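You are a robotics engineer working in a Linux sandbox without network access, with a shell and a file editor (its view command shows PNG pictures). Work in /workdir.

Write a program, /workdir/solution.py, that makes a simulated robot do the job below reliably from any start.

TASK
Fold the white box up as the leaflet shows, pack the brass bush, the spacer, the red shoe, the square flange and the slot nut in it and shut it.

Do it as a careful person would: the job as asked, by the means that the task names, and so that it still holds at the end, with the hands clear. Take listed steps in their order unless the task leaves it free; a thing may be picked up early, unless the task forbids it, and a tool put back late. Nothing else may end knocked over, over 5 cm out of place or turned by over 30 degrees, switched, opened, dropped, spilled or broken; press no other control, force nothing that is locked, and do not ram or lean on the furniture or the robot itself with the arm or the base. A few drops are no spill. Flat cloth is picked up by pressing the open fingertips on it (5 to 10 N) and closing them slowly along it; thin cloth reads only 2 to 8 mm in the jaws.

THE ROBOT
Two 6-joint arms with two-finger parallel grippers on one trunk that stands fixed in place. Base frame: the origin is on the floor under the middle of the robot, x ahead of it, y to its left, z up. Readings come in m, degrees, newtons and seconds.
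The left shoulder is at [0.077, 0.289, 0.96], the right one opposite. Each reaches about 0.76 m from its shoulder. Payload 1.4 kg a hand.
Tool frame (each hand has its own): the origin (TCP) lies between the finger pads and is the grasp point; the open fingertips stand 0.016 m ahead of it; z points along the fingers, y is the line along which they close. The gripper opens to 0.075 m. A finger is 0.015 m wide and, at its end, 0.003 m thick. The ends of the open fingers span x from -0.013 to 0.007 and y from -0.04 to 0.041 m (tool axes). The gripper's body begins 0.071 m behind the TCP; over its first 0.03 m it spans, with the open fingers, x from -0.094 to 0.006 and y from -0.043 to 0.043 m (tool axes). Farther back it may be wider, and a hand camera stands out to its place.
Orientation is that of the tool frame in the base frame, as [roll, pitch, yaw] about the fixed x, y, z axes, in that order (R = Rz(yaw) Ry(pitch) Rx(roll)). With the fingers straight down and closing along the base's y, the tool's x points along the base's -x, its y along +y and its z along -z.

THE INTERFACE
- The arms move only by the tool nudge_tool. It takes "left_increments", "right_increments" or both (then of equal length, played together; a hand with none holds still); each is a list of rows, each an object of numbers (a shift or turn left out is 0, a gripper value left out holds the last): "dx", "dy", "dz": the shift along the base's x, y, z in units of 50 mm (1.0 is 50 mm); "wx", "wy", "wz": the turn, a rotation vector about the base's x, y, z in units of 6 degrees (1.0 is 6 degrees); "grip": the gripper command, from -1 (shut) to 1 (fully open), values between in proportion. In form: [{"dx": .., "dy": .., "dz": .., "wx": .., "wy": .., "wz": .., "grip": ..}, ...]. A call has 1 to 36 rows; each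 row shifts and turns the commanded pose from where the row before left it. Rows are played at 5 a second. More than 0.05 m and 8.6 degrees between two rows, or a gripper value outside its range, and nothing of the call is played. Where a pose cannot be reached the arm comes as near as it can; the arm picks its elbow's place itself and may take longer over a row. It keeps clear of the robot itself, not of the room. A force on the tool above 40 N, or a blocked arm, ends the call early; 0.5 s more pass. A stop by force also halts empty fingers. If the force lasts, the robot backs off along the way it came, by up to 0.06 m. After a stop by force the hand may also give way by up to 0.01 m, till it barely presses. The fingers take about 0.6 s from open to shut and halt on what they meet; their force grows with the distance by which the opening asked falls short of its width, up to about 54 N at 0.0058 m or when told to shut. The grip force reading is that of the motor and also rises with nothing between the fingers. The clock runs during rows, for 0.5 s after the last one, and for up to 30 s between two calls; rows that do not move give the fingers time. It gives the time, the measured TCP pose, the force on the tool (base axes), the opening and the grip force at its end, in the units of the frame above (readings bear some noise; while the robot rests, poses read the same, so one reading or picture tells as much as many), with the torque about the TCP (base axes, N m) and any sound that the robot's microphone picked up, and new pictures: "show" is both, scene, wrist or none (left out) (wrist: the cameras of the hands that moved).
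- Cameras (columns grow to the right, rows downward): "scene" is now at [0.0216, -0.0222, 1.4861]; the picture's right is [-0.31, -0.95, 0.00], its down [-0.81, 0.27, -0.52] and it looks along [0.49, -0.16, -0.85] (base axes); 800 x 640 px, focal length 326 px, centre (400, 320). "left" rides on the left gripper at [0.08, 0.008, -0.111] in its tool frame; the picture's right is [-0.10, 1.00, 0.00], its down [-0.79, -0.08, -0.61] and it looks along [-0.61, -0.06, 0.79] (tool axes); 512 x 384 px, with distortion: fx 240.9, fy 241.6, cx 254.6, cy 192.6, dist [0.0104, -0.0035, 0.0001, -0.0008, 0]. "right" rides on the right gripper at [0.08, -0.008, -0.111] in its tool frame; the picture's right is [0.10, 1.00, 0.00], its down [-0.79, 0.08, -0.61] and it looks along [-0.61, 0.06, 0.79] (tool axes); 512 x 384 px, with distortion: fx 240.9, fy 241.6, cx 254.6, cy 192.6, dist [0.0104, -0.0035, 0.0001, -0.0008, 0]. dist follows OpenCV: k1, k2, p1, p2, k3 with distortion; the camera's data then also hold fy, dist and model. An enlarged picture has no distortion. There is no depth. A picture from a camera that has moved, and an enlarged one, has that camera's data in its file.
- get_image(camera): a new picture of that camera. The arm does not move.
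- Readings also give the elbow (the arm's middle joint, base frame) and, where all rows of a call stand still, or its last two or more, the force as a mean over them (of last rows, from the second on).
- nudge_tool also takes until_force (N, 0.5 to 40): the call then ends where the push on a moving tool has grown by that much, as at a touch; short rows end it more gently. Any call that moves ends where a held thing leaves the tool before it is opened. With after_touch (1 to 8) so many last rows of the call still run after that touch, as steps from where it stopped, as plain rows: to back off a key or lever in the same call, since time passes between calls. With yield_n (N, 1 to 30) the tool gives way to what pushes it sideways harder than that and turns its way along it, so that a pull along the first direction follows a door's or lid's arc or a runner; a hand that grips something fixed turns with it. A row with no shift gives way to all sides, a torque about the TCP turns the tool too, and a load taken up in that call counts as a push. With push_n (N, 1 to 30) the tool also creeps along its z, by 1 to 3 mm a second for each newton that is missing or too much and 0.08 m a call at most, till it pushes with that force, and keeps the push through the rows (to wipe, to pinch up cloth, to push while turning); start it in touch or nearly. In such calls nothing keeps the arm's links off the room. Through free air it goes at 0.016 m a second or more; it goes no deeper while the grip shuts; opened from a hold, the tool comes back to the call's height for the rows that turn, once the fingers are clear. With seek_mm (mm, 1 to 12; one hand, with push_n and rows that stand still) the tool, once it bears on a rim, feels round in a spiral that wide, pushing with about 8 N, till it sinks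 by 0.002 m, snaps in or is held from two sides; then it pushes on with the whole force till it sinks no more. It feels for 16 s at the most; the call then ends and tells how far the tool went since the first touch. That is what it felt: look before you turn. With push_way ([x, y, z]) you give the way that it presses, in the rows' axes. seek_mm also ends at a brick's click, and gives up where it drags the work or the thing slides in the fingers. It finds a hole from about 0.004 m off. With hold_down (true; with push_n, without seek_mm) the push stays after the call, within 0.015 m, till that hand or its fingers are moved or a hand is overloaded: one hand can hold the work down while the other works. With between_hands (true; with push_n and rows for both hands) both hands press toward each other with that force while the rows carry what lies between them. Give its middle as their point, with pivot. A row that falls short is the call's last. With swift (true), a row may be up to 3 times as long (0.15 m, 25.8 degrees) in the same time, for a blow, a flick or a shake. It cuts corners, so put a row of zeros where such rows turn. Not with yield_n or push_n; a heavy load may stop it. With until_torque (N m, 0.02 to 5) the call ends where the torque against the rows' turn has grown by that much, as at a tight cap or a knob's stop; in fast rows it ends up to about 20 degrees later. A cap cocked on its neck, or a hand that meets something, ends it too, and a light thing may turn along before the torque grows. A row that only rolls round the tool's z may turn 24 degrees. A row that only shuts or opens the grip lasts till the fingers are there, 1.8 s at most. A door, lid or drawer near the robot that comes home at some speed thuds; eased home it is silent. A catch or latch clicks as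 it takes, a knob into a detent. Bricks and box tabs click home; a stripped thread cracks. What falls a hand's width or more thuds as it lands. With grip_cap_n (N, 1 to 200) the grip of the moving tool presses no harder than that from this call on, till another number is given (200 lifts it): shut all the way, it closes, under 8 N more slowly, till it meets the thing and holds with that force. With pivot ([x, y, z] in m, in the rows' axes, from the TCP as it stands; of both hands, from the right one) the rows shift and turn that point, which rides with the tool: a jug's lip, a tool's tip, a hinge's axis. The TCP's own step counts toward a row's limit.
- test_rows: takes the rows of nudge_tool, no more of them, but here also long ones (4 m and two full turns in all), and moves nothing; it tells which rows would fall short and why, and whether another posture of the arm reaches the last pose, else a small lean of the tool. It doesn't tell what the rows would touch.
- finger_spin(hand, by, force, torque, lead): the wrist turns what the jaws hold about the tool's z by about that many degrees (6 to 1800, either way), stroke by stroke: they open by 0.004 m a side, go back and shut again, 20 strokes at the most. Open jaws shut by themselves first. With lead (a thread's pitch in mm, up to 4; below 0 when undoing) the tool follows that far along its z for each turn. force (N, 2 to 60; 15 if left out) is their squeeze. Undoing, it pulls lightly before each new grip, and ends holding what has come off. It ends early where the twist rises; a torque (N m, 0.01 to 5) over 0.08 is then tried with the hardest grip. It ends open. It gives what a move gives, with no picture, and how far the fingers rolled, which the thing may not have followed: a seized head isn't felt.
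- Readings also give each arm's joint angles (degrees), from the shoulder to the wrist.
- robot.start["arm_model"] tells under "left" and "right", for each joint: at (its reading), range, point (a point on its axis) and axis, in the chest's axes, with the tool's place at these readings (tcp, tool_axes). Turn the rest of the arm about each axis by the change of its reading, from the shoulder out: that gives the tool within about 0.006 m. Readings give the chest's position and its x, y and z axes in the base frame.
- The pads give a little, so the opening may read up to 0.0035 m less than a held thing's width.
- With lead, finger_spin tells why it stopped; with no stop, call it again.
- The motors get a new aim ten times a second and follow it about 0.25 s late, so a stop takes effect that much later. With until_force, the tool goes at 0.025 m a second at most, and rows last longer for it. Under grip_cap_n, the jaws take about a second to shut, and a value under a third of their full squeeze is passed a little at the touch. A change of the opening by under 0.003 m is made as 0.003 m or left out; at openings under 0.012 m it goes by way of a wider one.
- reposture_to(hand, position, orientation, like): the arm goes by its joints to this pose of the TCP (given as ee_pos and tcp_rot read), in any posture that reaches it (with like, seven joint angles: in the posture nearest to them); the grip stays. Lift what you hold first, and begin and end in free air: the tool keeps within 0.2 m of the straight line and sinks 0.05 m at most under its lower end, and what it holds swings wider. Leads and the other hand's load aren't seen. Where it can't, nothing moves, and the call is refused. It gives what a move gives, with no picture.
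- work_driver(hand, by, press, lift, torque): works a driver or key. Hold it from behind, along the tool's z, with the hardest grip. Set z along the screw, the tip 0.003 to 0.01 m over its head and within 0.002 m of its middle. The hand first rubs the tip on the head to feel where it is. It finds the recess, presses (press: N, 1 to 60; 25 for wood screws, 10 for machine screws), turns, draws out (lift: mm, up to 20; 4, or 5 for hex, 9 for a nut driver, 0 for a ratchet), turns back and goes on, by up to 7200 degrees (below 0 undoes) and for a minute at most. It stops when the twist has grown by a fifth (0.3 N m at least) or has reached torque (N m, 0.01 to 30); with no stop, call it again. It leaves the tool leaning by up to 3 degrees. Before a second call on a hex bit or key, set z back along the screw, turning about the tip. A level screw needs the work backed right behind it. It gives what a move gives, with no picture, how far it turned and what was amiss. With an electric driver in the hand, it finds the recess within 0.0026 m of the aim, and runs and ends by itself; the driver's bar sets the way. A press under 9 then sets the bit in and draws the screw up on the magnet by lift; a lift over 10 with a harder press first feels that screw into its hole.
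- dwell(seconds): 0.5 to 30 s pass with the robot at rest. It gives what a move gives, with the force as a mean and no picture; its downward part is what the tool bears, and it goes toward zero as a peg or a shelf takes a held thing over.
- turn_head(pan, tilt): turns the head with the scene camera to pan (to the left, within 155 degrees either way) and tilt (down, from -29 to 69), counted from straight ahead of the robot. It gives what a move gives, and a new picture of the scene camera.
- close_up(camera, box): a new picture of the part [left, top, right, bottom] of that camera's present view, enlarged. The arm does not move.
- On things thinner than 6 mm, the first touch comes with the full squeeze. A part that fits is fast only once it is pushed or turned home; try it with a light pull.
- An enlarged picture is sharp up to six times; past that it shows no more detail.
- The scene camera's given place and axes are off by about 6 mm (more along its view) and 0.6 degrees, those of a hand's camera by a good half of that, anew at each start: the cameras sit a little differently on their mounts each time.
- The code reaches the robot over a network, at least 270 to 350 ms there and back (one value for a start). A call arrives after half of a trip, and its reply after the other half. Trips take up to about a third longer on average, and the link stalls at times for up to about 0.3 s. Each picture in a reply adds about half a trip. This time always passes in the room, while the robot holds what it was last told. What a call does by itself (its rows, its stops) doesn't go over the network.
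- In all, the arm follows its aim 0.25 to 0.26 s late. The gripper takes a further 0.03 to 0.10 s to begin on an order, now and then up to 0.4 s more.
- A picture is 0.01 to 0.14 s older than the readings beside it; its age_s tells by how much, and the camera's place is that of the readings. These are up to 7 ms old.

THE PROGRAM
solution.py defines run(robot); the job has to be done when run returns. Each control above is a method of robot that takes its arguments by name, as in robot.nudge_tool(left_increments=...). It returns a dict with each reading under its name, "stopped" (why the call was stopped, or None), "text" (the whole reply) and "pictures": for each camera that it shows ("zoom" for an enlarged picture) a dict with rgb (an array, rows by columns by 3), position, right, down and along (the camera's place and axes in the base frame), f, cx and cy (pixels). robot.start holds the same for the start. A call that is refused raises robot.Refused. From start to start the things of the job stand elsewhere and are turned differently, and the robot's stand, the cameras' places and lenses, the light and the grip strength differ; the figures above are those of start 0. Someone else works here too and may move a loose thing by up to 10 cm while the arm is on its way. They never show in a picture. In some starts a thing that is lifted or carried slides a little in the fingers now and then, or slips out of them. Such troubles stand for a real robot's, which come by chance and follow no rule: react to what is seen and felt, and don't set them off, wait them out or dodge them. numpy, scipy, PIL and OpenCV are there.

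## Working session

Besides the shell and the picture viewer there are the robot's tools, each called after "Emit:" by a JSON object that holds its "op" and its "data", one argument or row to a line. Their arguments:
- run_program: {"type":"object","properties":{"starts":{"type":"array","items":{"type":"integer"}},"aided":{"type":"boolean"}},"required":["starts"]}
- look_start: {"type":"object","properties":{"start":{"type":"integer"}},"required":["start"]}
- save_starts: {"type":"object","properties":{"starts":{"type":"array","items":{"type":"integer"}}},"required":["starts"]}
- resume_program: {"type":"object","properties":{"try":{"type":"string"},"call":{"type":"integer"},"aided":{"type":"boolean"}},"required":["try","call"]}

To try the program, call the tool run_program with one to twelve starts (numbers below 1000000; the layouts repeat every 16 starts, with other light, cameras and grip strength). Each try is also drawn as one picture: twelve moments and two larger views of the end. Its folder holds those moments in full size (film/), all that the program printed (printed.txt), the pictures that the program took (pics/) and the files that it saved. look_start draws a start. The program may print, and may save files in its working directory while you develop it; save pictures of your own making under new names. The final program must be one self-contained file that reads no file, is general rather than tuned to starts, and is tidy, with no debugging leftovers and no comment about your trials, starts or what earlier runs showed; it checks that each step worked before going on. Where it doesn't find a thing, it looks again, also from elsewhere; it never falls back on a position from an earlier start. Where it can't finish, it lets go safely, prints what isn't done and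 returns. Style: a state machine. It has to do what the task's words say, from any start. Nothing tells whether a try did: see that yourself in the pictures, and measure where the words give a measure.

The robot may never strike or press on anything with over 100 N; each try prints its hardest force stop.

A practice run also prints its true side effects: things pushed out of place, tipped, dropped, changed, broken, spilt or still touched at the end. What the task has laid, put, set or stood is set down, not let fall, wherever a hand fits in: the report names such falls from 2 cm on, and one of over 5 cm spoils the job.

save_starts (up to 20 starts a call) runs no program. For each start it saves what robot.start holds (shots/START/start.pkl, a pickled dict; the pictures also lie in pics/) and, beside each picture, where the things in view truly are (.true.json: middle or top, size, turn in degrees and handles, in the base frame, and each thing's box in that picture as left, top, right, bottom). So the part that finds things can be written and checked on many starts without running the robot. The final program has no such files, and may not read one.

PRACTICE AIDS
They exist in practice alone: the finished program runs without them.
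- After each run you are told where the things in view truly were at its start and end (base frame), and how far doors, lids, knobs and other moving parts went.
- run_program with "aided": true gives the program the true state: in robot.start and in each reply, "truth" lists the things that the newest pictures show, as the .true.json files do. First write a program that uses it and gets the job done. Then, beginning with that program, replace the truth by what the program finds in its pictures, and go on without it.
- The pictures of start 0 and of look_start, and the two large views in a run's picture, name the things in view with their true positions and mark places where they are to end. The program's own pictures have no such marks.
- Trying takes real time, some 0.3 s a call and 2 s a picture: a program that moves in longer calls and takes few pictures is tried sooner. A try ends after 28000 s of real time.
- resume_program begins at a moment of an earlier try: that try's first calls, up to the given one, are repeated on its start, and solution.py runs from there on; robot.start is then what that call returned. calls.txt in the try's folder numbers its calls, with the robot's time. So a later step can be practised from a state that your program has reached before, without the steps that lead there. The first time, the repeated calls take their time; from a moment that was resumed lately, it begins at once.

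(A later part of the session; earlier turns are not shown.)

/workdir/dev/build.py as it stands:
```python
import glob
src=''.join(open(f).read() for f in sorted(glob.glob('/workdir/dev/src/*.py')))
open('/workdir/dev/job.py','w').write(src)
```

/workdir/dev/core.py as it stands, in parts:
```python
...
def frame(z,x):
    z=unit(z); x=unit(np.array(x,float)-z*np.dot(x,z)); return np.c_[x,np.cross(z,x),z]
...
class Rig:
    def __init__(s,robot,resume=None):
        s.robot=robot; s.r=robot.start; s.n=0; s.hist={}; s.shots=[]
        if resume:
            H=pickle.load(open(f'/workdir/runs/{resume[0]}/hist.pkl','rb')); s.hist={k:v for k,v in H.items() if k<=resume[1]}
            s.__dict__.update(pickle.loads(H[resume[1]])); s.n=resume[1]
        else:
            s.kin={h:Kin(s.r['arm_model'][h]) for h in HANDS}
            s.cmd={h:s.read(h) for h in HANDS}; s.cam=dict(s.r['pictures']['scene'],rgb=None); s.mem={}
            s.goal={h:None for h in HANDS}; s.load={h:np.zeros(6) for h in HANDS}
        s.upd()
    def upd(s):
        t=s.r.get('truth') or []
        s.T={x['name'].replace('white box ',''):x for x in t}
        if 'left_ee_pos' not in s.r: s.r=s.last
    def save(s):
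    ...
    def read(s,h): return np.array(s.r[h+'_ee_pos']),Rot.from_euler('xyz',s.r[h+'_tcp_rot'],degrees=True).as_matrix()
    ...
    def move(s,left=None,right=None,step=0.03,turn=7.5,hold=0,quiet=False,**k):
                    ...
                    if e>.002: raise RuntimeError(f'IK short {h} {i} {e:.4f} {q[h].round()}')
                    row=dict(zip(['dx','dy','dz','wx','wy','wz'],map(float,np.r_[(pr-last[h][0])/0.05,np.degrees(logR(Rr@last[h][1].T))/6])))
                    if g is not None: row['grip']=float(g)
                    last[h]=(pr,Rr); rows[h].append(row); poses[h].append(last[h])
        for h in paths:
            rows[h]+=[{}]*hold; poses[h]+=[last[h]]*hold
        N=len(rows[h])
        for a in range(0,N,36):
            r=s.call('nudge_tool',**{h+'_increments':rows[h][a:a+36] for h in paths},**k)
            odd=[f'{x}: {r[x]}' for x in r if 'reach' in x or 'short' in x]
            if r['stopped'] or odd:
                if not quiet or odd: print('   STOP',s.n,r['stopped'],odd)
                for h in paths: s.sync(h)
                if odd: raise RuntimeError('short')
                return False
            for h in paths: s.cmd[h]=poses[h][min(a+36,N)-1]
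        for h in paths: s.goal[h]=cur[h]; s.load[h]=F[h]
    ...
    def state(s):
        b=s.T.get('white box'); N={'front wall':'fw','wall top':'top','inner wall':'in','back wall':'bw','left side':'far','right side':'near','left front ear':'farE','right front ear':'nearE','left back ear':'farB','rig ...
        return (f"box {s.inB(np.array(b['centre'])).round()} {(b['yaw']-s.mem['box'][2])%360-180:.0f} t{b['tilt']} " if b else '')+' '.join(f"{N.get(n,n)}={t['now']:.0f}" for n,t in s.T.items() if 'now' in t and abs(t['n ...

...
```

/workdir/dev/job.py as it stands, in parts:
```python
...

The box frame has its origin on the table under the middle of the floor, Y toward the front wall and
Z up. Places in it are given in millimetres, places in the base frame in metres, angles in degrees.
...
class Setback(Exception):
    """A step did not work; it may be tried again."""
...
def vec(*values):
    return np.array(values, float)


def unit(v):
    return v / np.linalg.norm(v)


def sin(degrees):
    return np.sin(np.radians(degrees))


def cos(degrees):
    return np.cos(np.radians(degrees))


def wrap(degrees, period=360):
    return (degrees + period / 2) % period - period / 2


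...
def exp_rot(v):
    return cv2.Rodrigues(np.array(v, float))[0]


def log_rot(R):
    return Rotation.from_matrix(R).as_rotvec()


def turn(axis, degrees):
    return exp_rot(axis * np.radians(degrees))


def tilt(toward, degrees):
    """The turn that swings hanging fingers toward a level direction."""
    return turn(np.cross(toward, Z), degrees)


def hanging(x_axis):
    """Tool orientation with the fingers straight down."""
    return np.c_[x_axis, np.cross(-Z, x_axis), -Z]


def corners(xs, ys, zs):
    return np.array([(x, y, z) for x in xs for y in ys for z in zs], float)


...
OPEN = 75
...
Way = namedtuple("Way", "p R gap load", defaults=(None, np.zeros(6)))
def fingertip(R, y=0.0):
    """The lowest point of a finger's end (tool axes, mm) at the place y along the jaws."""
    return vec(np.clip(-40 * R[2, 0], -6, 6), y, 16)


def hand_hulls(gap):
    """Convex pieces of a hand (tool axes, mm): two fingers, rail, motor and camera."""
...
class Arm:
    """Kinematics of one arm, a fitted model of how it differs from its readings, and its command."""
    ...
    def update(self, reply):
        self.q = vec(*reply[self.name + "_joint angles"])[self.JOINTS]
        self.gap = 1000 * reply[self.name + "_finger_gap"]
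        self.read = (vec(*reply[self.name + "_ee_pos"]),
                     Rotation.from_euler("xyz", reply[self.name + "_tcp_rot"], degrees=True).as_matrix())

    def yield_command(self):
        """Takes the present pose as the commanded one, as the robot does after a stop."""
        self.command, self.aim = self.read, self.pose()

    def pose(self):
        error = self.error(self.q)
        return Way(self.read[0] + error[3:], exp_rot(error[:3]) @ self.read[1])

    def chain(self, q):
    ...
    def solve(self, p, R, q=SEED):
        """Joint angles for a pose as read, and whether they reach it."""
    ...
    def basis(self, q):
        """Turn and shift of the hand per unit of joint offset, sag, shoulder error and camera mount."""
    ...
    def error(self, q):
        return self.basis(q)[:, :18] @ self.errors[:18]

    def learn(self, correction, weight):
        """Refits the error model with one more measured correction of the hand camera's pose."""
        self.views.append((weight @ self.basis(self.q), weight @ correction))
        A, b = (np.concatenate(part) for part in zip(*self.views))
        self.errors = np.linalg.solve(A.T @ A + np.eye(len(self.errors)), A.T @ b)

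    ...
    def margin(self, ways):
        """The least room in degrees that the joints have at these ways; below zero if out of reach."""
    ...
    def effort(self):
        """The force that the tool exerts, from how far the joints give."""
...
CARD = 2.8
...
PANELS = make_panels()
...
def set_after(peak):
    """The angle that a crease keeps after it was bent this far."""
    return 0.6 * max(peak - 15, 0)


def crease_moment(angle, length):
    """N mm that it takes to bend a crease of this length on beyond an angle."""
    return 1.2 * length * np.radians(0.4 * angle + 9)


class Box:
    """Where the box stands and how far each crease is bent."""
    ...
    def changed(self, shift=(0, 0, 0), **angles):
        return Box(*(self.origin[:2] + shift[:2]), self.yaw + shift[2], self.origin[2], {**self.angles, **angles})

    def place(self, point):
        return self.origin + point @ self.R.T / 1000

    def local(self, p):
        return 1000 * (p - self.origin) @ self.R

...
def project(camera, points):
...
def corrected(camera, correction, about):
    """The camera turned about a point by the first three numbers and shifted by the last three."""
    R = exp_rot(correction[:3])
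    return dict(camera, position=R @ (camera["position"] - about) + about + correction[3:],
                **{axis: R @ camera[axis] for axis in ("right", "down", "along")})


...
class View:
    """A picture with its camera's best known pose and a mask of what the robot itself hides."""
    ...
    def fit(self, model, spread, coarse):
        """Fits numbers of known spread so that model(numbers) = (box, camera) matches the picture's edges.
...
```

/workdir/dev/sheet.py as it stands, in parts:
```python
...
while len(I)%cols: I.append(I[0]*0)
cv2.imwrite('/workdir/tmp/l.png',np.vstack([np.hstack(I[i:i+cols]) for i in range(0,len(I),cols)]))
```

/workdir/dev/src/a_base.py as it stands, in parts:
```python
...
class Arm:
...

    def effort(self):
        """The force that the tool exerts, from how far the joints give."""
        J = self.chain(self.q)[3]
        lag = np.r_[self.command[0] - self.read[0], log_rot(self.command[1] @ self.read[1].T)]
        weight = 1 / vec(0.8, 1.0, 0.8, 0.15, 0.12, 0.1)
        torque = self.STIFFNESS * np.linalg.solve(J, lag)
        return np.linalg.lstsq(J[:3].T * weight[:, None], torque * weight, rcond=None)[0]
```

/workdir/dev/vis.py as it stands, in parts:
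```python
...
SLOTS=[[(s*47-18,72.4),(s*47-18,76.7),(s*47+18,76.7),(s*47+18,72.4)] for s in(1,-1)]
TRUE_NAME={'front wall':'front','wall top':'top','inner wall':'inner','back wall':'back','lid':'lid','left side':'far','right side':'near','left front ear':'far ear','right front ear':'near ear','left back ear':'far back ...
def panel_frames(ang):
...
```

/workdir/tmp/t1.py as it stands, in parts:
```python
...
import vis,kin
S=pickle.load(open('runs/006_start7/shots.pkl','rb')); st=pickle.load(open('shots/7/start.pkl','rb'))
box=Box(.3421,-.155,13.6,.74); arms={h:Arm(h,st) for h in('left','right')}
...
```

```bash
cd /workdir/dev/src; cat > d_cell.py <<'E'


# ------------------------------------------------------------------------------------------ motion

class Cell:
    """The robot: moves along ways and pictures with corrected cameras."""

    def __init__(self, robot):
        self.robot = robot
        self.left, self.right = Arm("left", robot.start), Arm("right", robot.start)
        self.arms = self.left, self.right
        self.scene = robot.start["pictures"]["scene"]
        self.scene_error = np.zeros(6)

    def call(self, control, **arguments):
        try:
            reply = getattr(self.robot, control)(**arguments)
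        except self.robot.Refused as refusal:
            raise Setback(f"{control} was refused: {refusal}") from None
        if "left_ee_pos" in reply:
            for arm in self.arms:
                arm.update(reply)
        return reply

    def move(self, arm, ways, step=30, swing=7, rest=0, **options):
        """Goes through the ways on straight lines, by at most step (mm) and swing (degrees) a row."""
        rows, stations, start, q, command = [], [], arm.aim, arm.q, arm.command
        for goal in ways:
            shift, spin, load = goal.p - start.p, log_rot(goal.R @ start.R.T), goal.load - start.load
            count = int(0.98 + max(0.5, 1000 * np.linalg.norm(shift) / step, np.degrees(np.linalg.norm(spin)) / swing,
                                   np.linalg.norm(load[:3]) / 5))
            for share in np.arange(1, count + 1) / count:
                way = Way(start.p + share * shift, exp_rot(share * spin) @ start.R, None, start.load + share * load)
                order, q, reached = arm.order(way, q)
                if not reached:
                    raise Setback(f"the {arm.name} arm cannot reach far enough")
                delta = np.r_[(order[0] - command[0]) / 0.05, np.degrees(log_rot(order[1] @ command[1].T)) / 6]
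                parts = int(1.02 + max(np.linalg.norm(delta[:3]), np.linalg.norm(delta[3:]) / 1.4))
                row = dict(zip(("dx", "dy", "dz", "wx", "wy", "wz"), map(float, delta / parts)))
                if goal.gap is not None:
                    row["grip"] = float(np.clip(2 * goal.gap / OPEN - 1, -1, 1))
                command = order
                rows.append([row] * parts)
                stations.append((order, way))
            start = goal
        rows[-1] += [{}] * rest
        batch = []
        for k, group in enumerate(rows):
            batch += group
            if k + 1 == len(rows) or len(batch) + len(rows[k + 1]) > 36:
                reply = self.call("nudge_tool", **{arm.name + "_increments": batch}, **options)
                trouble = reply["stopped"] or next((f"{key}: {reply[key]}" for key in reply if "reach" in key), None)
                if trouble:
                    arm.yield_command()
                    raise Setback(f"the {arm.name} arm stopped ({trouble})")
                (arm.command, arm.aim), batch = stations[k], []

    def travel(self, arm, goal, then=(), **options):
        """Swings the joints evenly to a way in free air, without dipping under the line between the ends."""
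        def lowest(way):
            return way.p[2] + (np.vstack(hand_hulls(OPEN)) @ way.R[2]).min() / 1000

        _, end, reached = arm.order(goal)
        if not reached:
            raise Setback(f"the {arm.name} arm cannot reach far enough")
        begin, ways = arm.order(arm.aim, arm.q)[1], []
        count = int(np.abs(end - begin).max() / 12) + 1
        for share in np.arange(1, count) / count:
            q = begin + share * (end - begin)
            (p, R), error = arm.chain(q)[:2], arm.error(q)
            way = Way(p + error[3:], exp_rot(error[:3]) @ R, goal.gap)
            dip = (1 - share) * lowest(arm.aim) + share * lowest(goal) - lowest(way)
            raised = way._replace(p=way.p + Z * max(dip, 0))
            ways.append(raised if arm.order(raised, q)[2] else way)
        self.move(arm, [*ways, goal], step=40, **options)
        if then:
            self.move(arm, then)

    def rise(self, arm, height):
        """Takes the load off, then lifts the hand by some millimetres, drawing it in where reach is short."""
        start = arm.aim._replace(load=np.zeros(6))
        inward = unit((arm.points[0] - start.p) * (1, 1, 0))
        for share in (0, 0.25, 0.5, 1):
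            end = start._replace(p=start.p + (Z + share * inward) * height / 1000)
            if arm.order(end, arm.q)[2]:
                break
        self.move(arm, [start, start, end] if arm.aim.load.any() else [end])

    def park(self, arm):
        """Swings the arm out to its side, where it hides nothing from the scene camera."""
        self.travel(arm, Way(*arm.chain(vec(-45, 0, 95, 72, 90, 0))[:2]))

    def hulls(self):
        """Convex pieces of both arms in the base frame."""
        cube, pieces = corners(*[(-0.045, 0.045)] * 3), []
        for arm in self.arms:
            hand, joints = arm.pose(), arm.chain(arm.q)[2]
            pieces += [hand.p + hull @ hand.R.T / 1000 for hull in hand_hulls(arm.gap)]
            pieces += [np.vstack([a + cube, b + cube]) for a, b in zip(joints[1:-1], joints[2:])]
        return pieces

    def hand_view(self, arm):
        camera = self.call("get_image", camera=arm.name)["pictures"][arm.name]
        own, hulls = 9 * self.arms.index(arm), self.hulls()
        return View(corrected(camera, arm.basis(arm.q) @ arm.errors, arm.read[0]),
                    hulls[own:own + 3] + hulls[9 - own:18 - own])

    def scene_view(self, middle=None, radius=0.0):
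        """A new picture of the scene camera, or of its part round a point."""
        if middle is None:
            camera = self.call("get_image", camera="scene")["pictures"]["scene"]
        else:
            half = self.scene["f"] * radius / np.linalg.norm(middle - self.scene["position"])
            u, v = project(self.scene, middle)
            window = [float(edge) for edge in (u - half, v - 0.8 * half, u + half, v + 0.8 * half)]
            camera = self.call("close_up", camera="scene", box=window)["pictures"]["zoom"]
        return View(corrected(camera, self.scene_error, self.scene["position"]), self.hulls())

    def face(self, point):
        """Turns the head to a point."""
        ray = point - self.scene["position"]
        pan, down = np.degrees([np.arctan2(ray[1], ray[0]), np.arctan2(-ray[2], np.hypot(*ray[:2]))])
        self.scene = self.call("turn_head", pan=float(pan), tilt=float(min(down, 69)))["pictures"]["scene"]
E
cat > e_job.py <<'E'


# --------------------------------------------------------------------------------------------- job

class Job(Cell):
    def __init__(self, robot):
        super().__init__(robot)
        self.box = None

    # ---- postures

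    def posture(self, arm, options, needs):
        """The first of the options for which the arm reaches all ways that needs(option) gives."""
        margins = []
        for option in options:
            margins.append(arm.margin(needs(option)))
            if margins[-1] > 12:
                return option
        if max(margins) < 0:
            raise Setback(f"the {arm.name} arm cannot reach the box")
        return options[int(np.argmax(margins))]

    def inward(self, arm, lean):
        """Jaws across the box, fingers leaning from the arm's own end of the box toward its middle."""
        own = Y if arm is self.left else -Y
        return tilt(-own, lean) @ hanging(own)

    def hold(self, arm, x, y):
        """Pins the floor to the table with the shut fingers."""
        def way(R, height, push=0):
            return self.box.way(vec(x, y, height), R, fingertip(R), -push * Z, 0)

        options = [tilt(X, ahead) @ self.inward(arm, lean) for lean in (35, 43, 50) for ahead in (0, 12)]
        R = self.posture(arm, options, lambda R: [way(R, 0), way(R, 90)])
        self.travel(arm, way(R, 90))
        self.move(arm, [way(R, 15), way(R, 8), way(R, CARD - 1, 3), way(R, CARD - 1, 3), way(R, CARD - 1, 20)],
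                  grip_cap_n=10)

    def calibrate(self, arm, spots):
        """Learns the arm's errors from hand camera pictures of the blank."""
        for point, R in spots:
            way = self.box.way(point, R, fingertip(R), gap=OPEN)
            if arm.margin([way]) < 3:
                continue
            self.travel(arm, way, rest=2)
            self.check_hand(arm)

    def check_hand(self, arm):
        view, hand, known = self.hand_view(arm), arm.pose().p, len(arm.views)
        spread = np.repeat([0.08, 0.02], 3) / min(1 + known, 5)
        correction, information, match = view.fit(
            lambda numbers: (self.box, corrected(view.camera, numbers, hand)), spread, known < 4)
        if match > 0.6:
            doubt = 4 * np.linalg.inv(information) + np.diag(np.repeat([0.002, 0.0007], 3) ** 2)
            arm.learn(arm.basis(arm.q) @ arm.errors + correction, np.linalg.cholesky(np.linalg.inv(doubt)).T)
        return correction, match

    # ---- flaps

    def prise(self, arm, hinge, out, length, R, tilts=(13, 15)):
        """Sets a first bend into a flap that lies flat, so that its edge stays off the table.

        One finger stands on the card behind the crease, the other is drawn against the flap's edge, and
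        the hand rocks on the standing finger.
        """
        outer, wide = np.sign(R[:, 1] @ out), length + 18

        def way(rock, gap, push=0, height=CARD - 0.5, jaws=None):
            rocked = tilt(out, rock) @ R
            foot = hinge * (1, 1, 0) - 11 * out + height * Z
            return self.box.way(foot, rocked, fingertip(rocked, -outer * gap / 2), -push * Z, jaws)

        self.travel(arm, way(-3, wide, height=80, jaws=wide))
        for rock in tilts:
            self.move(arm, [way(-3, wide, height=14), way(-3, wide, height=7), way(-3, wide, 4), way(-3, wide, 4),
                            way(-3, wide, 25)])
            self.move(arm, [way(-3, length + 11, 25, jaws=0)], rest=3, grip_cap_n=18)
            held = arm.gap
            if not length < held < wide - 2:
                raise Setback("the finger missed the flap's edge")
            self.move(arm, [way(rock, held, 25)], swing=4)
            slipped = arm.gap < length - 12
            self.move(arm, [way(rock, wide, 15, jaws=wide)] * 2 + [way(rock, wide), way(rock, wide, height=14)],
                      grip_cap_n=200)
            if slipped:
                raise Setback("the flap's edge slipped off the finger")

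    def arc(self, hinge, out, length, crease, R, angle, push=True):
        """The way at which the outer finger holds a flap at this angle."""
        along, behind = cos(angle) * out + sin(angle) * Z, sin(angle) * out - cos(angle) * Z
        radius = np.interp(angle, (70, 100), (length, length - 12))
        overlap = np.interp(angle, (0, 45, 70, 100), (3, 3, 9, 0))
        point = hinge + radius * along + CARD / 2 * behind - overlap * Z
        point[2] = max(point[2], 0.3)
        bending = crease_moment(angle, crease) / radius
        force = -np.interp(angle, (15, 40), (6, 4)) * out if angle < 80 else -bending * behind
        return self.box.way(point, R, fingertip(R, np.sign(R[:, 1] @ out) * OPEN / 2), force * push, OPEN)

    def sweep(self, arm, hinge, out, length, crease, R, angles):
        """Gets the outer finger behind the raised edge of a flap and takes it through the angles."""
        tip, start = fingertip(R, np.sign(R[:, 1] @ out) * OPEN / 2), hinge * (1, 1, 0) + (length + 6) * out
        self.move(arm, [self.box.way(start + height * Z, R, tip, gap=OPEN) for height in (20, 20, 6, 0, 0)])
        self.move(arm, [self.arc(hinge, out, length, crease, R, angle) for angle in angles], step=15, rest=1)

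    def crease(self, arm, name, length, crease, peak, options, hinge=None):
        """Bends a flap that lies flat to the peak angle and lets it spring back."""
        out, hinge = PANELS[name].out, PANELS[name].hinge if hinge is None else hinge

        def needs(R):
            middle = hinge + length / 2 * out
            return [self.box.way(middle + height * Z, tilt(out, rock) @ R, fingertip(R))
                    for rock, height in ((-3, 80), (-10, 0), (15, 10))]

        R = self.posture(arm, options, needs)
        self.prise(arm, hinge, out, length, R)
        R = tilt(out, -8) @ R
        self.sweep(arm, hinge, out, length, crease, R, np.r_[0, np.arange(10, peak, 12), peak, peak])
        self.move(arm, [self.arc(hinge, out, length + 4, crease, R, angle, False)
                        for angle in np.linspace(peak - 10, set_after(peak) - 15, 5)])
        self.rise(arm, 55)
        self.box.angles[name] = set_after(peak)

    def fold_ear(self, arm, side, end, peak):
        """Takes an ear round with one finger, then pinches it against its side to set the crease."""
        name, lean = f"{side} {end} ear", self.box.angles[side]
        outward, hinge, flat = PANELS[side].out, PANELS[name].hinge, PANELS[name].out
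        root = hinge + 27 * (cos(lean) * outward + sin(lean) * Z)
        inward = cos(lean) * Z - sin(lean) * outward

        def way(R, angle, gap, clear=0, height=0):
            along, behind = cos(angle) * flat + sin(angle) * inward, sin(angle) * flat - cos(angle) * inward
            point = root + 34 * along + (clear + 3 + 4 * sin(angle)) * behind + height * Z
            return self.box.way(point, R, fingertip(R, -np.sign(R[:, 1] @ outward) * gap / 2), gap=gap)

        def pinch(R, gap):
            return self.box.way(root - 34 * flat - max(gap - 6, 0) / 2 * outward, R, fingertip(R), gap=gap)

        options = [tilt(X, ahead) @ self.inward(arm, lean) for ahead in (0, 10, 20) for lean in (40, 30, 50)]
        R = self.posture(arm, options, lambda R: [way(R, 0, 0, 22, 50), way(R, 0, 0, 22), pinch(R, 0), way(R, 90, 70, 10, 50)])
        self.travel(arm, way(R, 0, 0, 22, 50), grip_cap_n=200)
        self.move(arm, [way(R, 0, 0, 22)] * 2 + [way(R, angle, 0) for angle in range(0, 61, 15)]
                  + [way(R, 70, gap) for gap in (18, 36, 54, 70, 70)] + [way(R, angle, 70) for angle in (85, 100, 115, 130, 140)], step=15)
        gap = CARD + 40 * np.tan(np.radians(180 - peak)) if peak < 170 else 0
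        self.move(arm, [pinch(R, gap)], rest=4, grip_cap_n=12)
        self.move(arm, [way(R, angle, 70) for angle in (150, 135, 120, 100, 80)], grip_cap_n=200)
        self.rise(arm, 55)
        self.box.angles[name] = set_after(peak)

    # ---- states

    def survey(self):
        for arm in self.arms:
            self.park(arm)
        self.face(vec(0.45, -0.1, 0.74))
        self.locate()
        self.calibrate(self.right, [(vec(x, y, 110), turn(Z, yaw) @ tilt(X, lean) @ hanging(-X))
                                    for x, y, yaw, lean in ((-60, -120, 0, 0), (-60, -60, 50, 15), (-90, -40, -30, 15))])
        self.park(self.right)
        return self.drag

    def drag(self):
        goal = self.goal
        for _ in range(4):
            box, arm = self.box, self.right
            if np.linalg.norm(goal.origin - box.origin) < 0.012 and abs(goal.yaw - box.yaw) < 4:
                return self.measure
            R = tilt(X, 12) @ hanging(-X)
            tip, spot = fingertip(R), vec(0, -10, CARD - 1)
            self.travel(arm, box.way(spot + 80 * Z, R, tip, gap=OPEN))
            ways = [box.way(spot + 10 * Z, R, tip), box.way(spot, R, tip, -3 * Z), box.way(spot, R, tip, -8 * Z)]
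            shift = np.r_[(goal.origin - box.origin)[:2], goal.yaw - box.yaw]
            for share in np.linspace(0, 1, 8):
                now = box.changed(share * shift)
                ways.append(now.way(spot, R, tip, -8 * Z + 5 * unit(goal.origin - box.origin) @ now.R))
            self.move(arm, ways + [goal.way(spot, R, tip, -8 * Z)] * 2, step=15)
            self.rise(arm, 80)
            self.park(arm)
            self.locate()
        return self.measure

    def measure(self):
        self.calibrate(self.right, [(vec(x, y, z), R) for x, y, z, R in (
            (0, -230, 90, self.inward(self.right, 0)), (-90, -200, 80, tilt(-X, 10) @ self.inward(self.right, 5)),
            (-90, -60, 110, self.inward(self.right, 20)), (90, -60, 110, tilt(X, 12) @ self.inward(self.right, 25)),
            (0, -270, 90, tilt(-Y, -15) @ tilt(X, 15) @ hanging(-X)))])
        self.park(self.right)
        self.calibrate(self.left, [(vec(x, y, z), R) for x, y, z, R in (
            (-40, 140, 110, tilt(-Y, 10) @ tilt(X, 15) @ hanging(-X)), (-90, 130, 100, self.inward(self.left, 10)),
            (0, 100, 110, self.inward(self.left, 25)), (90, 110, 110, tilt(X, 20) @ self.inward(self.left, 25)),
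            (0, 80, 100, tilt(-Y, 35) @ tilt(X, 15) @ hanging(-X)), (-60, 40, 100, turn(Z, 40) @ self.inward(self.left, 25)),
            (0, 150, 80, tilt(X, 25) @ hanging(-X)))])
        return self.fold_sides

    def fold_sides(self):
        self.hold(self.left, 0, 55)
        for side in ("far", "near"):
            options = [self.inward(self.right, lean) for lean in (20, 30, 38, 45)]
            hinge = PANELS[side].hinge - 35 * Y
            self.crease(self.right, side, 49.2, 157, 130, options, hinge)
        self.rise(self.left, 80)
        return self.fold_front_ears

    def fold_front_ears(self):
        self.locate()
        self.hold(self.right, 0, -45)
        for side in ("far", "near"):
            self.fold_ear(self.left, side, "front", 152)
        return self.crease_inner

    def crease_inner(self):
        self.locate()
        options = [tilt(X, lean) @ hanging(-X) for lean in (15, 22, 30, 38)]
        self.crease(self.left, "inner", 46.3, 167, 172, options)
        self.box.angles.update(top=45, inner=42)
        return self.roll_front

    def roll_front(self):
        self.locate()
        arm, hinge = self.left, PANELS["front"].hinge

        def way(base, slant, gap, height, y=83.5, push=4, jaws=None):
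            R = tilt(-Y, slant) @ base
            return self.box.way(vec(0, y, height), R, fingertip(R, np.sign(R[:, 1] @ Y) * gap / 2), -push * Y,
                                gap if jaws is None else jaws)

        options = [tilt(X, lean) @ hanging(-X) for lean in (10, 18, 26, 34)]
        base = self.posture(arm, options, lambda R: [way(R, 30, OPEN, 0, 140), way(R, 45, OPEN, 44), way(R, 0, 10, 20), way(R, 0, 30, 80)])
        self.travel(arm, way(base, 30, OPEN, 65, 150, 0))
        self.move(arm, [way(base, 30, OPEN, height, 146, 0) for height in (20, 6, 0, 0)])
        self.move(arm, [self.arc(hinge, Y, 52, 174, tilt(-Y, 30 + angle / 6) @ base, angle) for angle in range(0, 71, 10)]
                  + [way(base, 45, OPEN, 44, 88), way(base, 45, OPEN, 43)], step=15)
        self.move(arm, [way(base, 45, gap, 43) for gap in (68, 61, 54)])
        self.move(arm, [way(base, *values) for values in ((35, 50, 41), (20, 44, 35), (10, 40, 28), (0, 36, 22))], swing=5)
        self.move(arm, [way(base, 0, gap, 20, push=2) for gap in (30, 24, 18)])
        self.move(arm, [way(base, 0, 10, 20, 83, 0, 0)], rest=4, grip_cap_n=25)
        self.move(arm, [way(base, 0, 30, 20, 93, 0)], rest=2, grip_cap_n=200)
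        self.rise(arm, 60)
        self.box.angles.update(front=90, top=90, inner=90, far=90, near=90, **{"far front ear": 90, "near front ear": 90})
        return self.fold_back_ears

    def fold_back_ears(self):
        return None


def run(robot):
    job = Job(robot)
    state = job.survey
    while state:
        state = state()
E
cat > ../harness.py <<'E'
"""Development harness: checkpoints, truth log, optional truth in place of vision."""
import sys,pickle,os,traceback,time
sys.path.insert(0,'/workdir/dev')
exec(open('/workdir/dev/build.py').read())
import job
from job import *
np.set_printoptions(precision=1,suppress=True,linewidth=200)
TRUE={'front wall':'front','wall top':'top','inner wall':'inner','back wall':'back','lid':'lid','left side':'far','right side':'near','left front ear':'far front ear','right front ear':'near front ear','left back ear':'far back ear','right back ear':'near back ear','left lid wing':'far wing','right lid wing':'near wing','tuck flap':'tuck'}
SHORT={'far front ear':'fF','near front ear':'nF','far back ear':'fB','near back ear':'nB','far wing':'fW','near wing':'nW'}
class Tap:
    def __init__(s,robot,n=0): s.r=robot; s.n=n; s.start=robot.start; s.Refused=robot.Refused; s.T={}; s.last=robot.start; s.shots=[]; s.note(robot.start)
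    def note(s,r):
        s.now={x['name'].replace('white box ',''):x for x in r.get('truth') or []}; s.T.update(s.now)
    def __getattr__(s,k):
        def f(**a):
            r=getattr(s.r,k)(**a); s.n+=1; s.note(r)
            if 'left_ee_pos' in r: s.last=r
            return r
        return f
LOG=None
def log(*a): print(*a,file=LOG,flush=True)
class Dev(Job):
    truthful=True
    def angles(s,fresh=True):
        T=s.robot.now if fresh else s.robot.T
        return {TRUE.get(n,n):t['now'] for n,t in T.items() if 'now' in t}
    def true_box(s):
        T=s.robot.T; b=T['white box']; yaw=wrap(b['yaw']-180); now=s.robot.now
        P=[(PANELS[TRUE[n]].hinge[:2]*([1,1]),np.array(now[n]['pivot'][:2])) for n in('front wall','back wall','left side','right side') if n in now]
        if len(P)>1:
            a=np.array([p for p,_ in P]); c=np.array([p for _,p in P])*1000; a0=a-a.mean(0); c0=c-c.mean(0)
            y=np.degrees(np.arctan2((a0[:,0]*c0[:,1]-a0[:,1]*c0[:,0]).sum(),(a0*c0).sum())); yaw=yaw+np.clip(y-yaw,-.5,.5)*.7
        return Box(*b['centre'][:2],yaw,.74,s.angles(False))
    def brief(s):
        T=s.robot.now; o=''
        if 'white box' in T and s.box: b=T['white box']; o=f"box{s.box.local(np.array(b['centre'])).round().astype(int)} {wrap(b['yaw']-180-s.box.yaw):.0f}"+(f" tilt{b['tilt']}" if b['tilt'] else '')
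        A=s.angles(); old=s.__dict__.setdefault('seen',{})
        o+=' '+' '.join(f'{SHORT.get(n,n)}={v:.0f}' for n,v in A.items() if abs(v-old.get(n,0))>.7)
        old.update({n:v for n,v in A.items() if abs(v-old.get(n,0))>.7})
        return o
    def move(s,arm,ways,**k):
        try: super().move(arm,ways,**k)
        finally:
            f=sys._getframe(1)
            if f.f_code.co_name=='travel' and s.quiet: return
            p=arm.pose(); b=s.box or Box(0,0,0,.74); snd=s.robot.last.get('sound') or s.robot.last.get('sounds') or ''
            log(s.robot.n,f'{f.f_code.co_name}:{f.f_lineno}',arm.name[0],b.local(p.p+p.R@[0,0,.016]).round().astype(int),f'g{arm.gap:.1f}','F',(arm.effort()@b.R).round().astype(int),s.brief(),snd)
            if s.film and s.box and f.f_code.co_name in s.film: s.peek()
    def peek(s,r=.17):
        s.scene_view(s.box.place(vec(*s.focus)),r)
    def keep(s,kind,v):
        s.robot.shots.append(dict(n=s.robot.n,kind=kind,cam=v.camera,hidden=v.hidden,T=dict(s.robot.T),now=list(s.robot.now),box=s.box and (s.box.origin,s.box.yaw,dict(s.box.angles))))
    def locate(s,*a,**k):
        if not s.truthful:
            r=super().locate(*a,**k); log(s.robot.n,'locate',s.box.origin*1000,round(s.box.yaw,1),s.brief()); return r
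        v=s.scene_view(s.box.place(vec(0,-50,0)) if s.box else vec(.45,-.25,.74),.3 if s.box else .45)
        s.keep('scene',v); b=s.true_box()
        if s.box: b.angles=s.box.angles
        else: b.angles={}
        s.box=b; log(s.robot.n,'locate',b.origin*1000,round(b.yaw,1),s.brief())
    def check_hand(s,arm):
        x,m=super().check_hand(arm); log(s.robot.n,'hand',arm.name[0],np.degrees(x[:3]),x[3:]*1000,round(m,2)); return x,m
def run(robot,resume=None,stop=None,film=(),focus=(0,30,20),truthful=True,quiet=True,goal=(.44,-.12,2),cls=None):
    global LOG
    LOG=open('log.txt','w'); saves={}; cls=cls or Dev
    if resume:
        saves=pickle.load(open(f'/workdir/runs/{resume[0]}/saves.pkl','rb')); saves={k:v for k,v in saves.items() if k<=resume[1]}
        name,blob=saves[resume[1]]; j=cls.__new__(cls); j.__dict__.update(pickle.loads(blob)); T=j.robot; j.robot=Tap(robot,resume[1]); j.robot.T={**T,**j.robot.T}
    else:
        j=cls(Tap(robot)); name='survey'; j.goal=Box(*goal,.74)
    j.film,j.focus,j.truthful,j.quiet=film,focus,truthful,quiet
    try:
        while name:
            saves[j.robot.n]=(name,pickle.dumps({**j.__dict__,'robot':j.robot.T})); log('==',name,j.robot.n,j.robot.last.get('time_s'))
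            if name==stop: break
            nxt=getattr(j,name)(); name=nxt and nxt.__name__
    except Setback as e: log('SETBACK',e); print('SETBACK',e)
    except Exception: log(traceback.format_exc()); print('EXCEPTION')
    finally:
        if j.box: j.peek(); log('end',j.angles())
        pickle.dump(saves,open('saves.pkl','wb')); pickle.dump(j.robot.shots,open('shots.pkl','wb'))
E
cat > ../fake.py <<'E'
"""Kinematic stand-in for the robot: checks reach offline."""
import sys; sys.path.insert(0,'/workdir/dev')
import harness; from harness import *
class Fake:
    class Refused(Exception): pass
    def __init__(s,n=12):
        s.start=pickle.load(open(f'/workdir/shots/{n}/start.pkl','rb')); s.r={k:v for k,v in s.start.items() if k!='pictures'}
        s.arm={h:Arm(h,s.start) for h in('left','right')}; s.cmd={h:a.read for h,a in s.arm.items()}; s.rows=0
    def nudge_tool(s,**k):
        for h,a in s.arm.items():
            for row in k.get(h+'_increments',[]):
                d=np.array([row.get(x,0) for x in('dx','dy','dz','wx','wy','wz')]); p,R=s.cmd[h]; s.rows+=1
                assert np.linalg.norm(d[:3])<=1 and np.linalg.norm(d[3:])*6<=8.6
                s.cmd[h]=p,R=p+d[:3]*.05,exp_rot(np.radians(d[3:]*6))@R
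                a.q,ok=a.solve(p,R,a.q)
                if not ok: log('   command out of reach',h,a.q)
                if 'grip' in row and not(row['grip']==-1 and k.get('grip_cap_n')==18): s.r[h+'_finger_gap']=(row['grip']+1)/2*.075
                elif 'grip' in row: s.r[h+'_finger_gap']-=.007
            p,R=s.cmd[h]; s.r.update({h+'_ee_pos':p,h+'_tcp_rot':Rotation.from_matrix(R).as_euler('xyz',degrees=True),h+'_joint angles':np.insert(a.q,2,0)})
        s.r['time_s']=s.rows/5
        return dict(s.r)
class Dry(Dev):
    def locate(s,*a,**k): s.box=s.goal.changed(**(s.box.angles if s.box else {}))
    def face(s,p): pass
    def peek(s): pass
    def check_hand(s,arm): log('view',arm.name)
    def posture(s,arm,options,needs):
        o=super().posture(arm,options,needs); log('   posture',sys._getframe(1).f_code.co_name,arm.name,[i for i,x in enumerate(options) if x is o],round(arm.margin(needs(o)))); return o
if __name__=='__main__':
    os.chdir('/workdir/tmp')
    for g in eval(sys.argv[1]):
        harness.run(Fake(),goal=g,cls=Dry); print(g); os.system("grep -E 'posture|SETBACK|reach|Error|line' log.txt | awk '{printf \"%s;\", $0}' | sed 's/   posture//g'; echo; grep -c view log.txt; grep == log.txt | tail -1")
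E
cd /workdir; time python3 dev/fake.py "[(.44,-.12,2),(.44,-.16,2),(.44,-.04,2),(.36,-.1,2)]"
```

```text
 hold left [0] 52; crease right [3] 2; crease right [0] 34; hold right [0] 38; fold_ear left [0] 16; fold_ear left [0] 49; crease left [0] 33; roll_front left [1] 30;
15
== fold_back_ears 82 142.4
 hold left [0] 43;SETBACK the right arm cannot reach the box;
15
== fold_sides 19 48.8
 hold left [0] 55;SETBACK the right arm cannot reach the box;
15
== fold_sides 19 48.4
 hold left [0] 64; crease right [0] 31; crease right [0] 20; hold right [0] 46; fold_ear left [0] 54; fold_ear left [0] 31; crease left [0] 46; roll_front left [0] 34;
15
== fold_back_ears 82 144.2
(0.44, -0.12, 2)
SETBACK the right arm cannot reach the box
(0.44, -0.16, 2)
SETBACK the right arm cannot reach the box
(0.44, -0.04, 2)
(0.36, -0.1, 2)
real	0m11.783s
user	0m11.474s
sys	0m0.236s
```

```bash
cd /workdir; python3 - <<'E'
import re
p='dev/src/d_cell.py'; s=open(p).read()
a=s.index("    def rise(self"); b=s.index("    def park(self")
s=s[:a]+'''    def rise(self, arm, height):
        """Takes the load off, then lifts the hand by some millimetres."""
        eased = [arm.aim._replace(load=np.zeros(6))] * 2 if arm.aim.load.any() else []
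        self.move(arm, [*eased, arm.above(arm.aim, height)])

'''+s[b:]
open(p,'w').write(s)
p='dev/src/a_base.py'; s=open(p).read()
s=s.replace('''    def effort(self):''','''    def above(self, way, height):
        """An unloaded way some millimetres over this one, drawn toward the shoulder where reach is short."""
        inward = unit((self.points[0] - way.p) * (1, 1, 0))
        options = [Way(way.p + (Z + share * inward) * height / 1000, way.R, way.gap) for share in (0, 0.15, 0.3, 0.6)]
        return next((option for option in options if self.margin([option]) > 3), options[-1])

    def effort(self):''')
open(p,'w').write(s)
p='dev/src/e_job.py'; s=open(p).read()
s=s.replace("self.travel(arm, way(-3, wide, height=80, jaws=wide))","self.travel(arm, arm.above(way(-3, wide, jaws=wide), 80))")
s=s.replace("((-3, 80), (-10, 0), (15, 10))","((-10, 20), (15, 10))")
open(p,'w').write(s)
E
time python3 dev/fake.py "[(.415,-.12,2),(.415,-.17,2),(.415,-.04,2),(.35,-.05,2)]"
cat > solution.py <<'E'
import sys; sys.path.insert(0,'/workdir/dev')
import harness
def run(robot): harness.run(robot,goal=(.415,-.12,2),stop='fold_front_ears')
E
```

```text
 hold left [0] 57; crease right [1] 16; crease right [0] 30; hold right [0] 39; fold_ear left [0] 34; fold_ear left [0] 44; crease left [0] 37; roll_front left [0] 21;
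15
== fold_back_ears 82 142.0
 hold left [0] 49; crease right [0] 12; crease right [0] 26; hold right [0] 30; fold_ear left [2] 35; fold_ear left [0] 53; crease left [0] 26; roll_front left [1] 13;
15
== fold_back_ears 82 142.4
 hold left [0] 58; crease right [2] 19; crease right [0] 41; hold right [0] 52; fold_ear left [0] 44; fold_ear left [0] 33; crease left [0] 50; roll_front left [0] 35;
15
== fold_back_ears 82 142.4
 hold left [0] 57; crease right [0] 29; crease right [0] 28; hold right [0] 49; fold_ear left [0] 52; fold_ear left [0] 21; crease left [0] 49; roll_front left [0] 41;
15
== fold_back_ears 82 143.2
(0.415, -0.12, 2)
(0.415, -0.17, 2)
(0.415, -0.04, 2)
(0.35, -0.05, 2)
real	0m12.290s
user	0m12.307s
sys	0m0.176s
```

Emit:
{"op": "run_program", "data": {
  "starts": [12],
  "aided": true
}}

```text
start 12: the program ran to its end; ended at 224 s after 86 calls; force stops 0; side effects: none; picture: runs/023_start12/film.png
truly, at the start (base frame, m): white box middle [0.477, -0.137, 0.741], turned 165.0 degrees; brass bush middle [0.665, 0.299, 0.75], turned 50.0 degrees; white box inside top [0.476, -0.139, 0.743], turned 165.0 degrees; spacer middle [0.622, 0.19, 0.748], turned -124.0 degrees; red shoe middle [0.548, 0.212, 0.749], turned 56.0 degrees; square flange middle [0.462, 0.211, 0.748], turned -67.0 degrees; slot nut middle [0.403, 0.3, 0.75], turned 87.0 degrees; white box right side middle [0.369, -0.108, 0.741], turned to -0.0 degrees (shut 90.0, open 0.0); white box right front ear middle [0.397, -0.004, 0.741], turned to -0.0 degrees (shut 90.0, open 0.0); white box right back ear middle [0.342, -0.21, 0.741], turned to 0.0 degrees (shut 90.0, open 0.0); white box front wall middle [0.504, -0.034, 0.741], turned to -0.0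 degrees (shut 90.0, open 0.0); white box back wall middle [0.449, -0.24, 0.741], turned to -0.0 degrees (shut 90.0, open 0.0); white box wall top middle [0.512, -0.007, 0.741], turned to -0.0 degrees (shut 90.0, open 0.0); white box inner wall middle [0.519, 0.019, 0.741], turned to -0.0 degrees (shut 90.0, open 0.0); white box right lid wing middle [0.325, -0.314, 0.741], turned to 0.0 degrees (shut 90.0, open 0.0); black collet nut middle [0.439, 0.459, 0.752], turned 0.0 degrees
truly, at the end (base frame, m): white box middle [0.425, -0.122, 0.741], turned 173.0 degrees; brass bush middle [0.665, 0.299, 0.75], turned 50.0 degrees; white box inside top [0.424, -0.124, 0.743], turned 173.0 degrees; spacer middle [0.622, 0.19, 0.748], turned -124.0 degrees; red shoe middle [0.548, 0.212, 0.749], turned 56.0 degrees; square flange middle [0.462, 0.211, 0.748], turned -67.0 degrees; slot nut middle [0.403, 0.3, 0.75], turned 87.0 degrees; white box front wall middle [0.438, -0.016, 0.742], turned to 0.1 degrees (shut 90.0, open 0.0); white box wall top middle [0.441, 0.011, 0.742], turned to -0.0 degrees (shut 90.0, open 0.0); white box right side middle [0.314, -0.108, 0.744], turned to 6.5 degrees (shut 90.0, open 0.0); white box left front ear middle [0.533, -0.027, 0.764], turned to -0.0 degrees (shut 90.0, open 0.0); white box inner wall middle [0.444, 0.038, 0.742], turned to -0.0 degrees (shut 90.0, open 0.0); white box left side middle [0.52, -0.134, 0.764], turned to 66.9 degrees (shut 90.0, open 0.0); white box right back ear middle [0.302, -0.213, 0.744], turned to 0.2 degrees (shut 90.0, open 0.0); white box right front ear middle [0.328, -0.002, 0.744], turned to 0.0 degrees (shut 90.0, open 0.0); white box back wall middle [0.411, -0.227, 0.742], turned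 to 0.0 degrees (shut 90.0, open 0.0)
truly, parts that move: white box right side turns from 90 (shut) to 0 (open) degrees: -0 at the start, -0 to 21.7 on the way, 6.5 at the end; white box right front ear turns from 90 (shut) to 0 (open) degrees: -0 at the start, -0 to 0.1 on the way, 0 at the end; white box right back ear turns from 90 (shut) to 0 (open) degrees: 0 at the start, 0 to 0.2 on the way, 0.2 at the end; white box front wall turns from 90 (shut) to 0 (open) degrees: -0 at the start, -0 to 0.1 on the way, 0.1 at the end; white box back wall turns from 90 (shut) to 0 (open) degrees: -0 at the start, -0 to 0.2 on the way, 0 at the end; white box wall top turns from 90 (shut) to 0 (open) degrees: -0 at the start, -0 to -0 on the way, -0 at the end; white box inner wall turns from 90 (shut) to 0 (open) degrees: -0 at the start, -0 to -0 on the way, -0 at the end; white box right lid wing turns from 90 (shut) to 0 (open) degrees: 0 at the start, 0 to 0 on the way, -0 at the end
```

```bash
cd /workdir; cat $(ls -d runs/* | tail -1)/log.txt
```

```text
== survey 0 0.0
4 locate [ 477. -137.  740.] -15.0 box[0 0 1] 0 
6 hand r [ 0.1  0.6 -0.7] [ 2.4 -1.5 -2.4] 0.97
8 hand r [-0.3  0.2 -0.3] [-1.2 -0.3  0. ] 0.99
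10 hand r [ 0.2 -0.1 -0.1] [-2.5 -4.  -0.5] 0.99
== drag 11 29.4
13 drag:741 r [-47  -6   3] g75.2 F [-2  0 -5] box[-41   1   1] 5  
14 rise:530 r [-58  -9  81] g75.2 F [0 0 4] box[-42   1   1] 5  
16 locate [ 437. -125.  740.] -10.0 box[0 0 1] 0 
18 drag:741 r [-12  -7   3] g74.8 F [ 0  0 -8] box[-12   3   1] 3  
19 rise:530 r [-14  -9  83] g75.2 F [0 0 1] box[-12   3   1] 3  
21 locate [ 426. -120.  740.] -7.0 box[0 0 1] 0 
23 drag:741 r [-3 -9  3] g74.8 F [ 0  0 -7] box[-1 -1  1] 0  
24 rise:530 r [ -4 -11  83] g75.2 F [0 0 1] box[-1 -1  1] 0  
26 locate [ 425. -121.  740.] -7.0 box[0 0 1] 0 
28 drag:741 r [ -4 -10   3] g74.8 F [ 0  0 -8] box[-1  1  1] 0  
29 rise:530 r [-4 -8 81] g75.2 F [ 0 -1  4] box[-1  1  1] 0  
31 locate [ 424. -120.  740.] -7.0 box[0 0 1] 0 
== measure 31 88.8
33 hand r [ 0.3 -0.3 -0.6] [-0.4  1.2  0.2] 0.97
35 hand r [ 0.2 -0.4 -0.5] [ 1.7 -0.6  0.9] 0.97
37 hand r [-0.4  0.  -0.3] [-0.3  1.7  0.5] 0.99
39 hand r [-0.1 -0.1 -0.3] [0.3 0.4 1. ] 0.99
41 hand r [-0.1 -0.4 -0.2] [ 0.2  0.7 -1.9] 0.98
44 hand l [ 0.5 -2.9 -0.2] [-1.1 -4.7  0.7] 1.0
46 hand l [-0.1 -0.7  0.4] [-0.4 -1.1 -0.4] 0.99
48 hand l [0.2 0.1 0. ] [-0.5  0.4 -1.4] 0.97
50 hand l [ 0.2 -0.1 -0.3] [-3.6 -1.4  0.2] 0.98
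52 hand l [ 0.  -0.4  0. ] [-0.9 -1.1 -1.3] 1.0
54 hand l [ 0.1 -0.1  0.2] [ 1.2 -0.9  0.2] 0.99
56 hand l [-0.1  0.4 -0.2] [-0.9  0.3 -0.9] 0.99
== fold_sides 56 146.6
58 hold:602 l [-3 55  0] g0.0 F [  0   1 -16] box[0 0 1] 0  
60 prise:641 r [109 -34  -1] g66.4 F [  3   0 -21] box[ 0 -1  1] 0  
61 prise:643 r [107 -33  -1] g57.2 F [  3   0 -21] box[ 0 -1  1] 0  
62 prise:647 r [100 -32   5] g55.2 F [  1  -1 -18] box[ 0 -1  1] 0 far=19 
63 prise:649 r [108 -31  23] g66.8 F [ 0  1 -1] box[ 0 -1  1] 0 far=3 
64 prise:641 r [109 -33  -1] g66.4 F [  3   0 -21] box[ 0 -1  1] 0  
65 prise:643 r [108 -32  -1] g56.0 F [  3   0 -21] box[ 0 -1  1] 0  
66 prise:647 r [100 -32   5] g52.0 F [ -1  -1 -15] box[ 0 -1  1] 0 far=24 
67 prise:649 r [109 -30  24] g67.2 F [0 0 0] box[ 0 -1  1] 0 far=6 
68 sweep:668 r [105 -29  11] g75.2 F [ 0  1 -5] box[ 1 -1  1] 0  
69 sweep:669 r [ 25 -29  38] g75.2 F [-5  0 -4] box[ 0 -1  1] 0 far=128 
70 crease:684 r [ 82 -29  49] g75.2 F [ 0  1 -4] box[ 0 -1  1] 0 far=67 
71 rise:530 r [ 81 -29 100] g75.2 F [0 0 1] box[ 0 -1  1] 0  
73 prise:641 r [-121  -36   -1] g66.8 F [ -3   1 -22] box[ 0 -2  1] 0  
74 prise:643 r [-113  -35   -1] g52.0 F [ -3   1 -21] box[ 0 -2  1] 0  
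75 prise:647 r [-108  -33    9] g47.2 F [  0   0 -17] box[ 0 -2  1] 0 near=18 
76 prise:649 r [-110  -29   25] g67.6 F [ 0  0 -3] box[ 0 -2  1] 0 near=2 
77 prise:641 r [-121  -36   -1] g67.2 F [ -2   1 -25] box[ 0 -2  1] 0  
78 prise:643 r [-114  -35   -1] g52.4 F [ -3   1 -20] box[ 0 -2  1] 0  
79 prise:647 r [-108  -34    9] g46.8 F [  0   0 -17] box[ 0 -2  1] 0 near=22 
80 prise:649 r [-110  -29   26] g66.8 F [ 0  0 -2] box[ 0 -2  1] 0 near=4 
81 sweep:668 r [-106  -29   10] g74.8 F [  4   2 -15] box[ 0 -2  1] 0  
82 sweep:669 r [-12 -29  44] g74.8 F [ 3  1 -8] box[ 1 -2  1] 0 near=6 
83 crease:684 r [-83 -29  49] g74.8 F [  4   2 -14] box[ 1 -2  1] 0  
84 rise:530 r [-84 -29 103] g74.8 F [ 2  1 -7] box[ 1 -2  1] 0  
85 rise:530 l [ 1 52 81] g0.0 F [-1  1  4] box[ 1 -2  1] 0  
== fold_front_ears 85 223.0
end {'front': 0.1, 'top': -0.0, 'near': 6.5, 'far front ear': -0.0, 'inner': -0.0, 'far': 66.9, 'near back ear': 0.2, 'near front ear': 0.0, 'back': 0.0}
```

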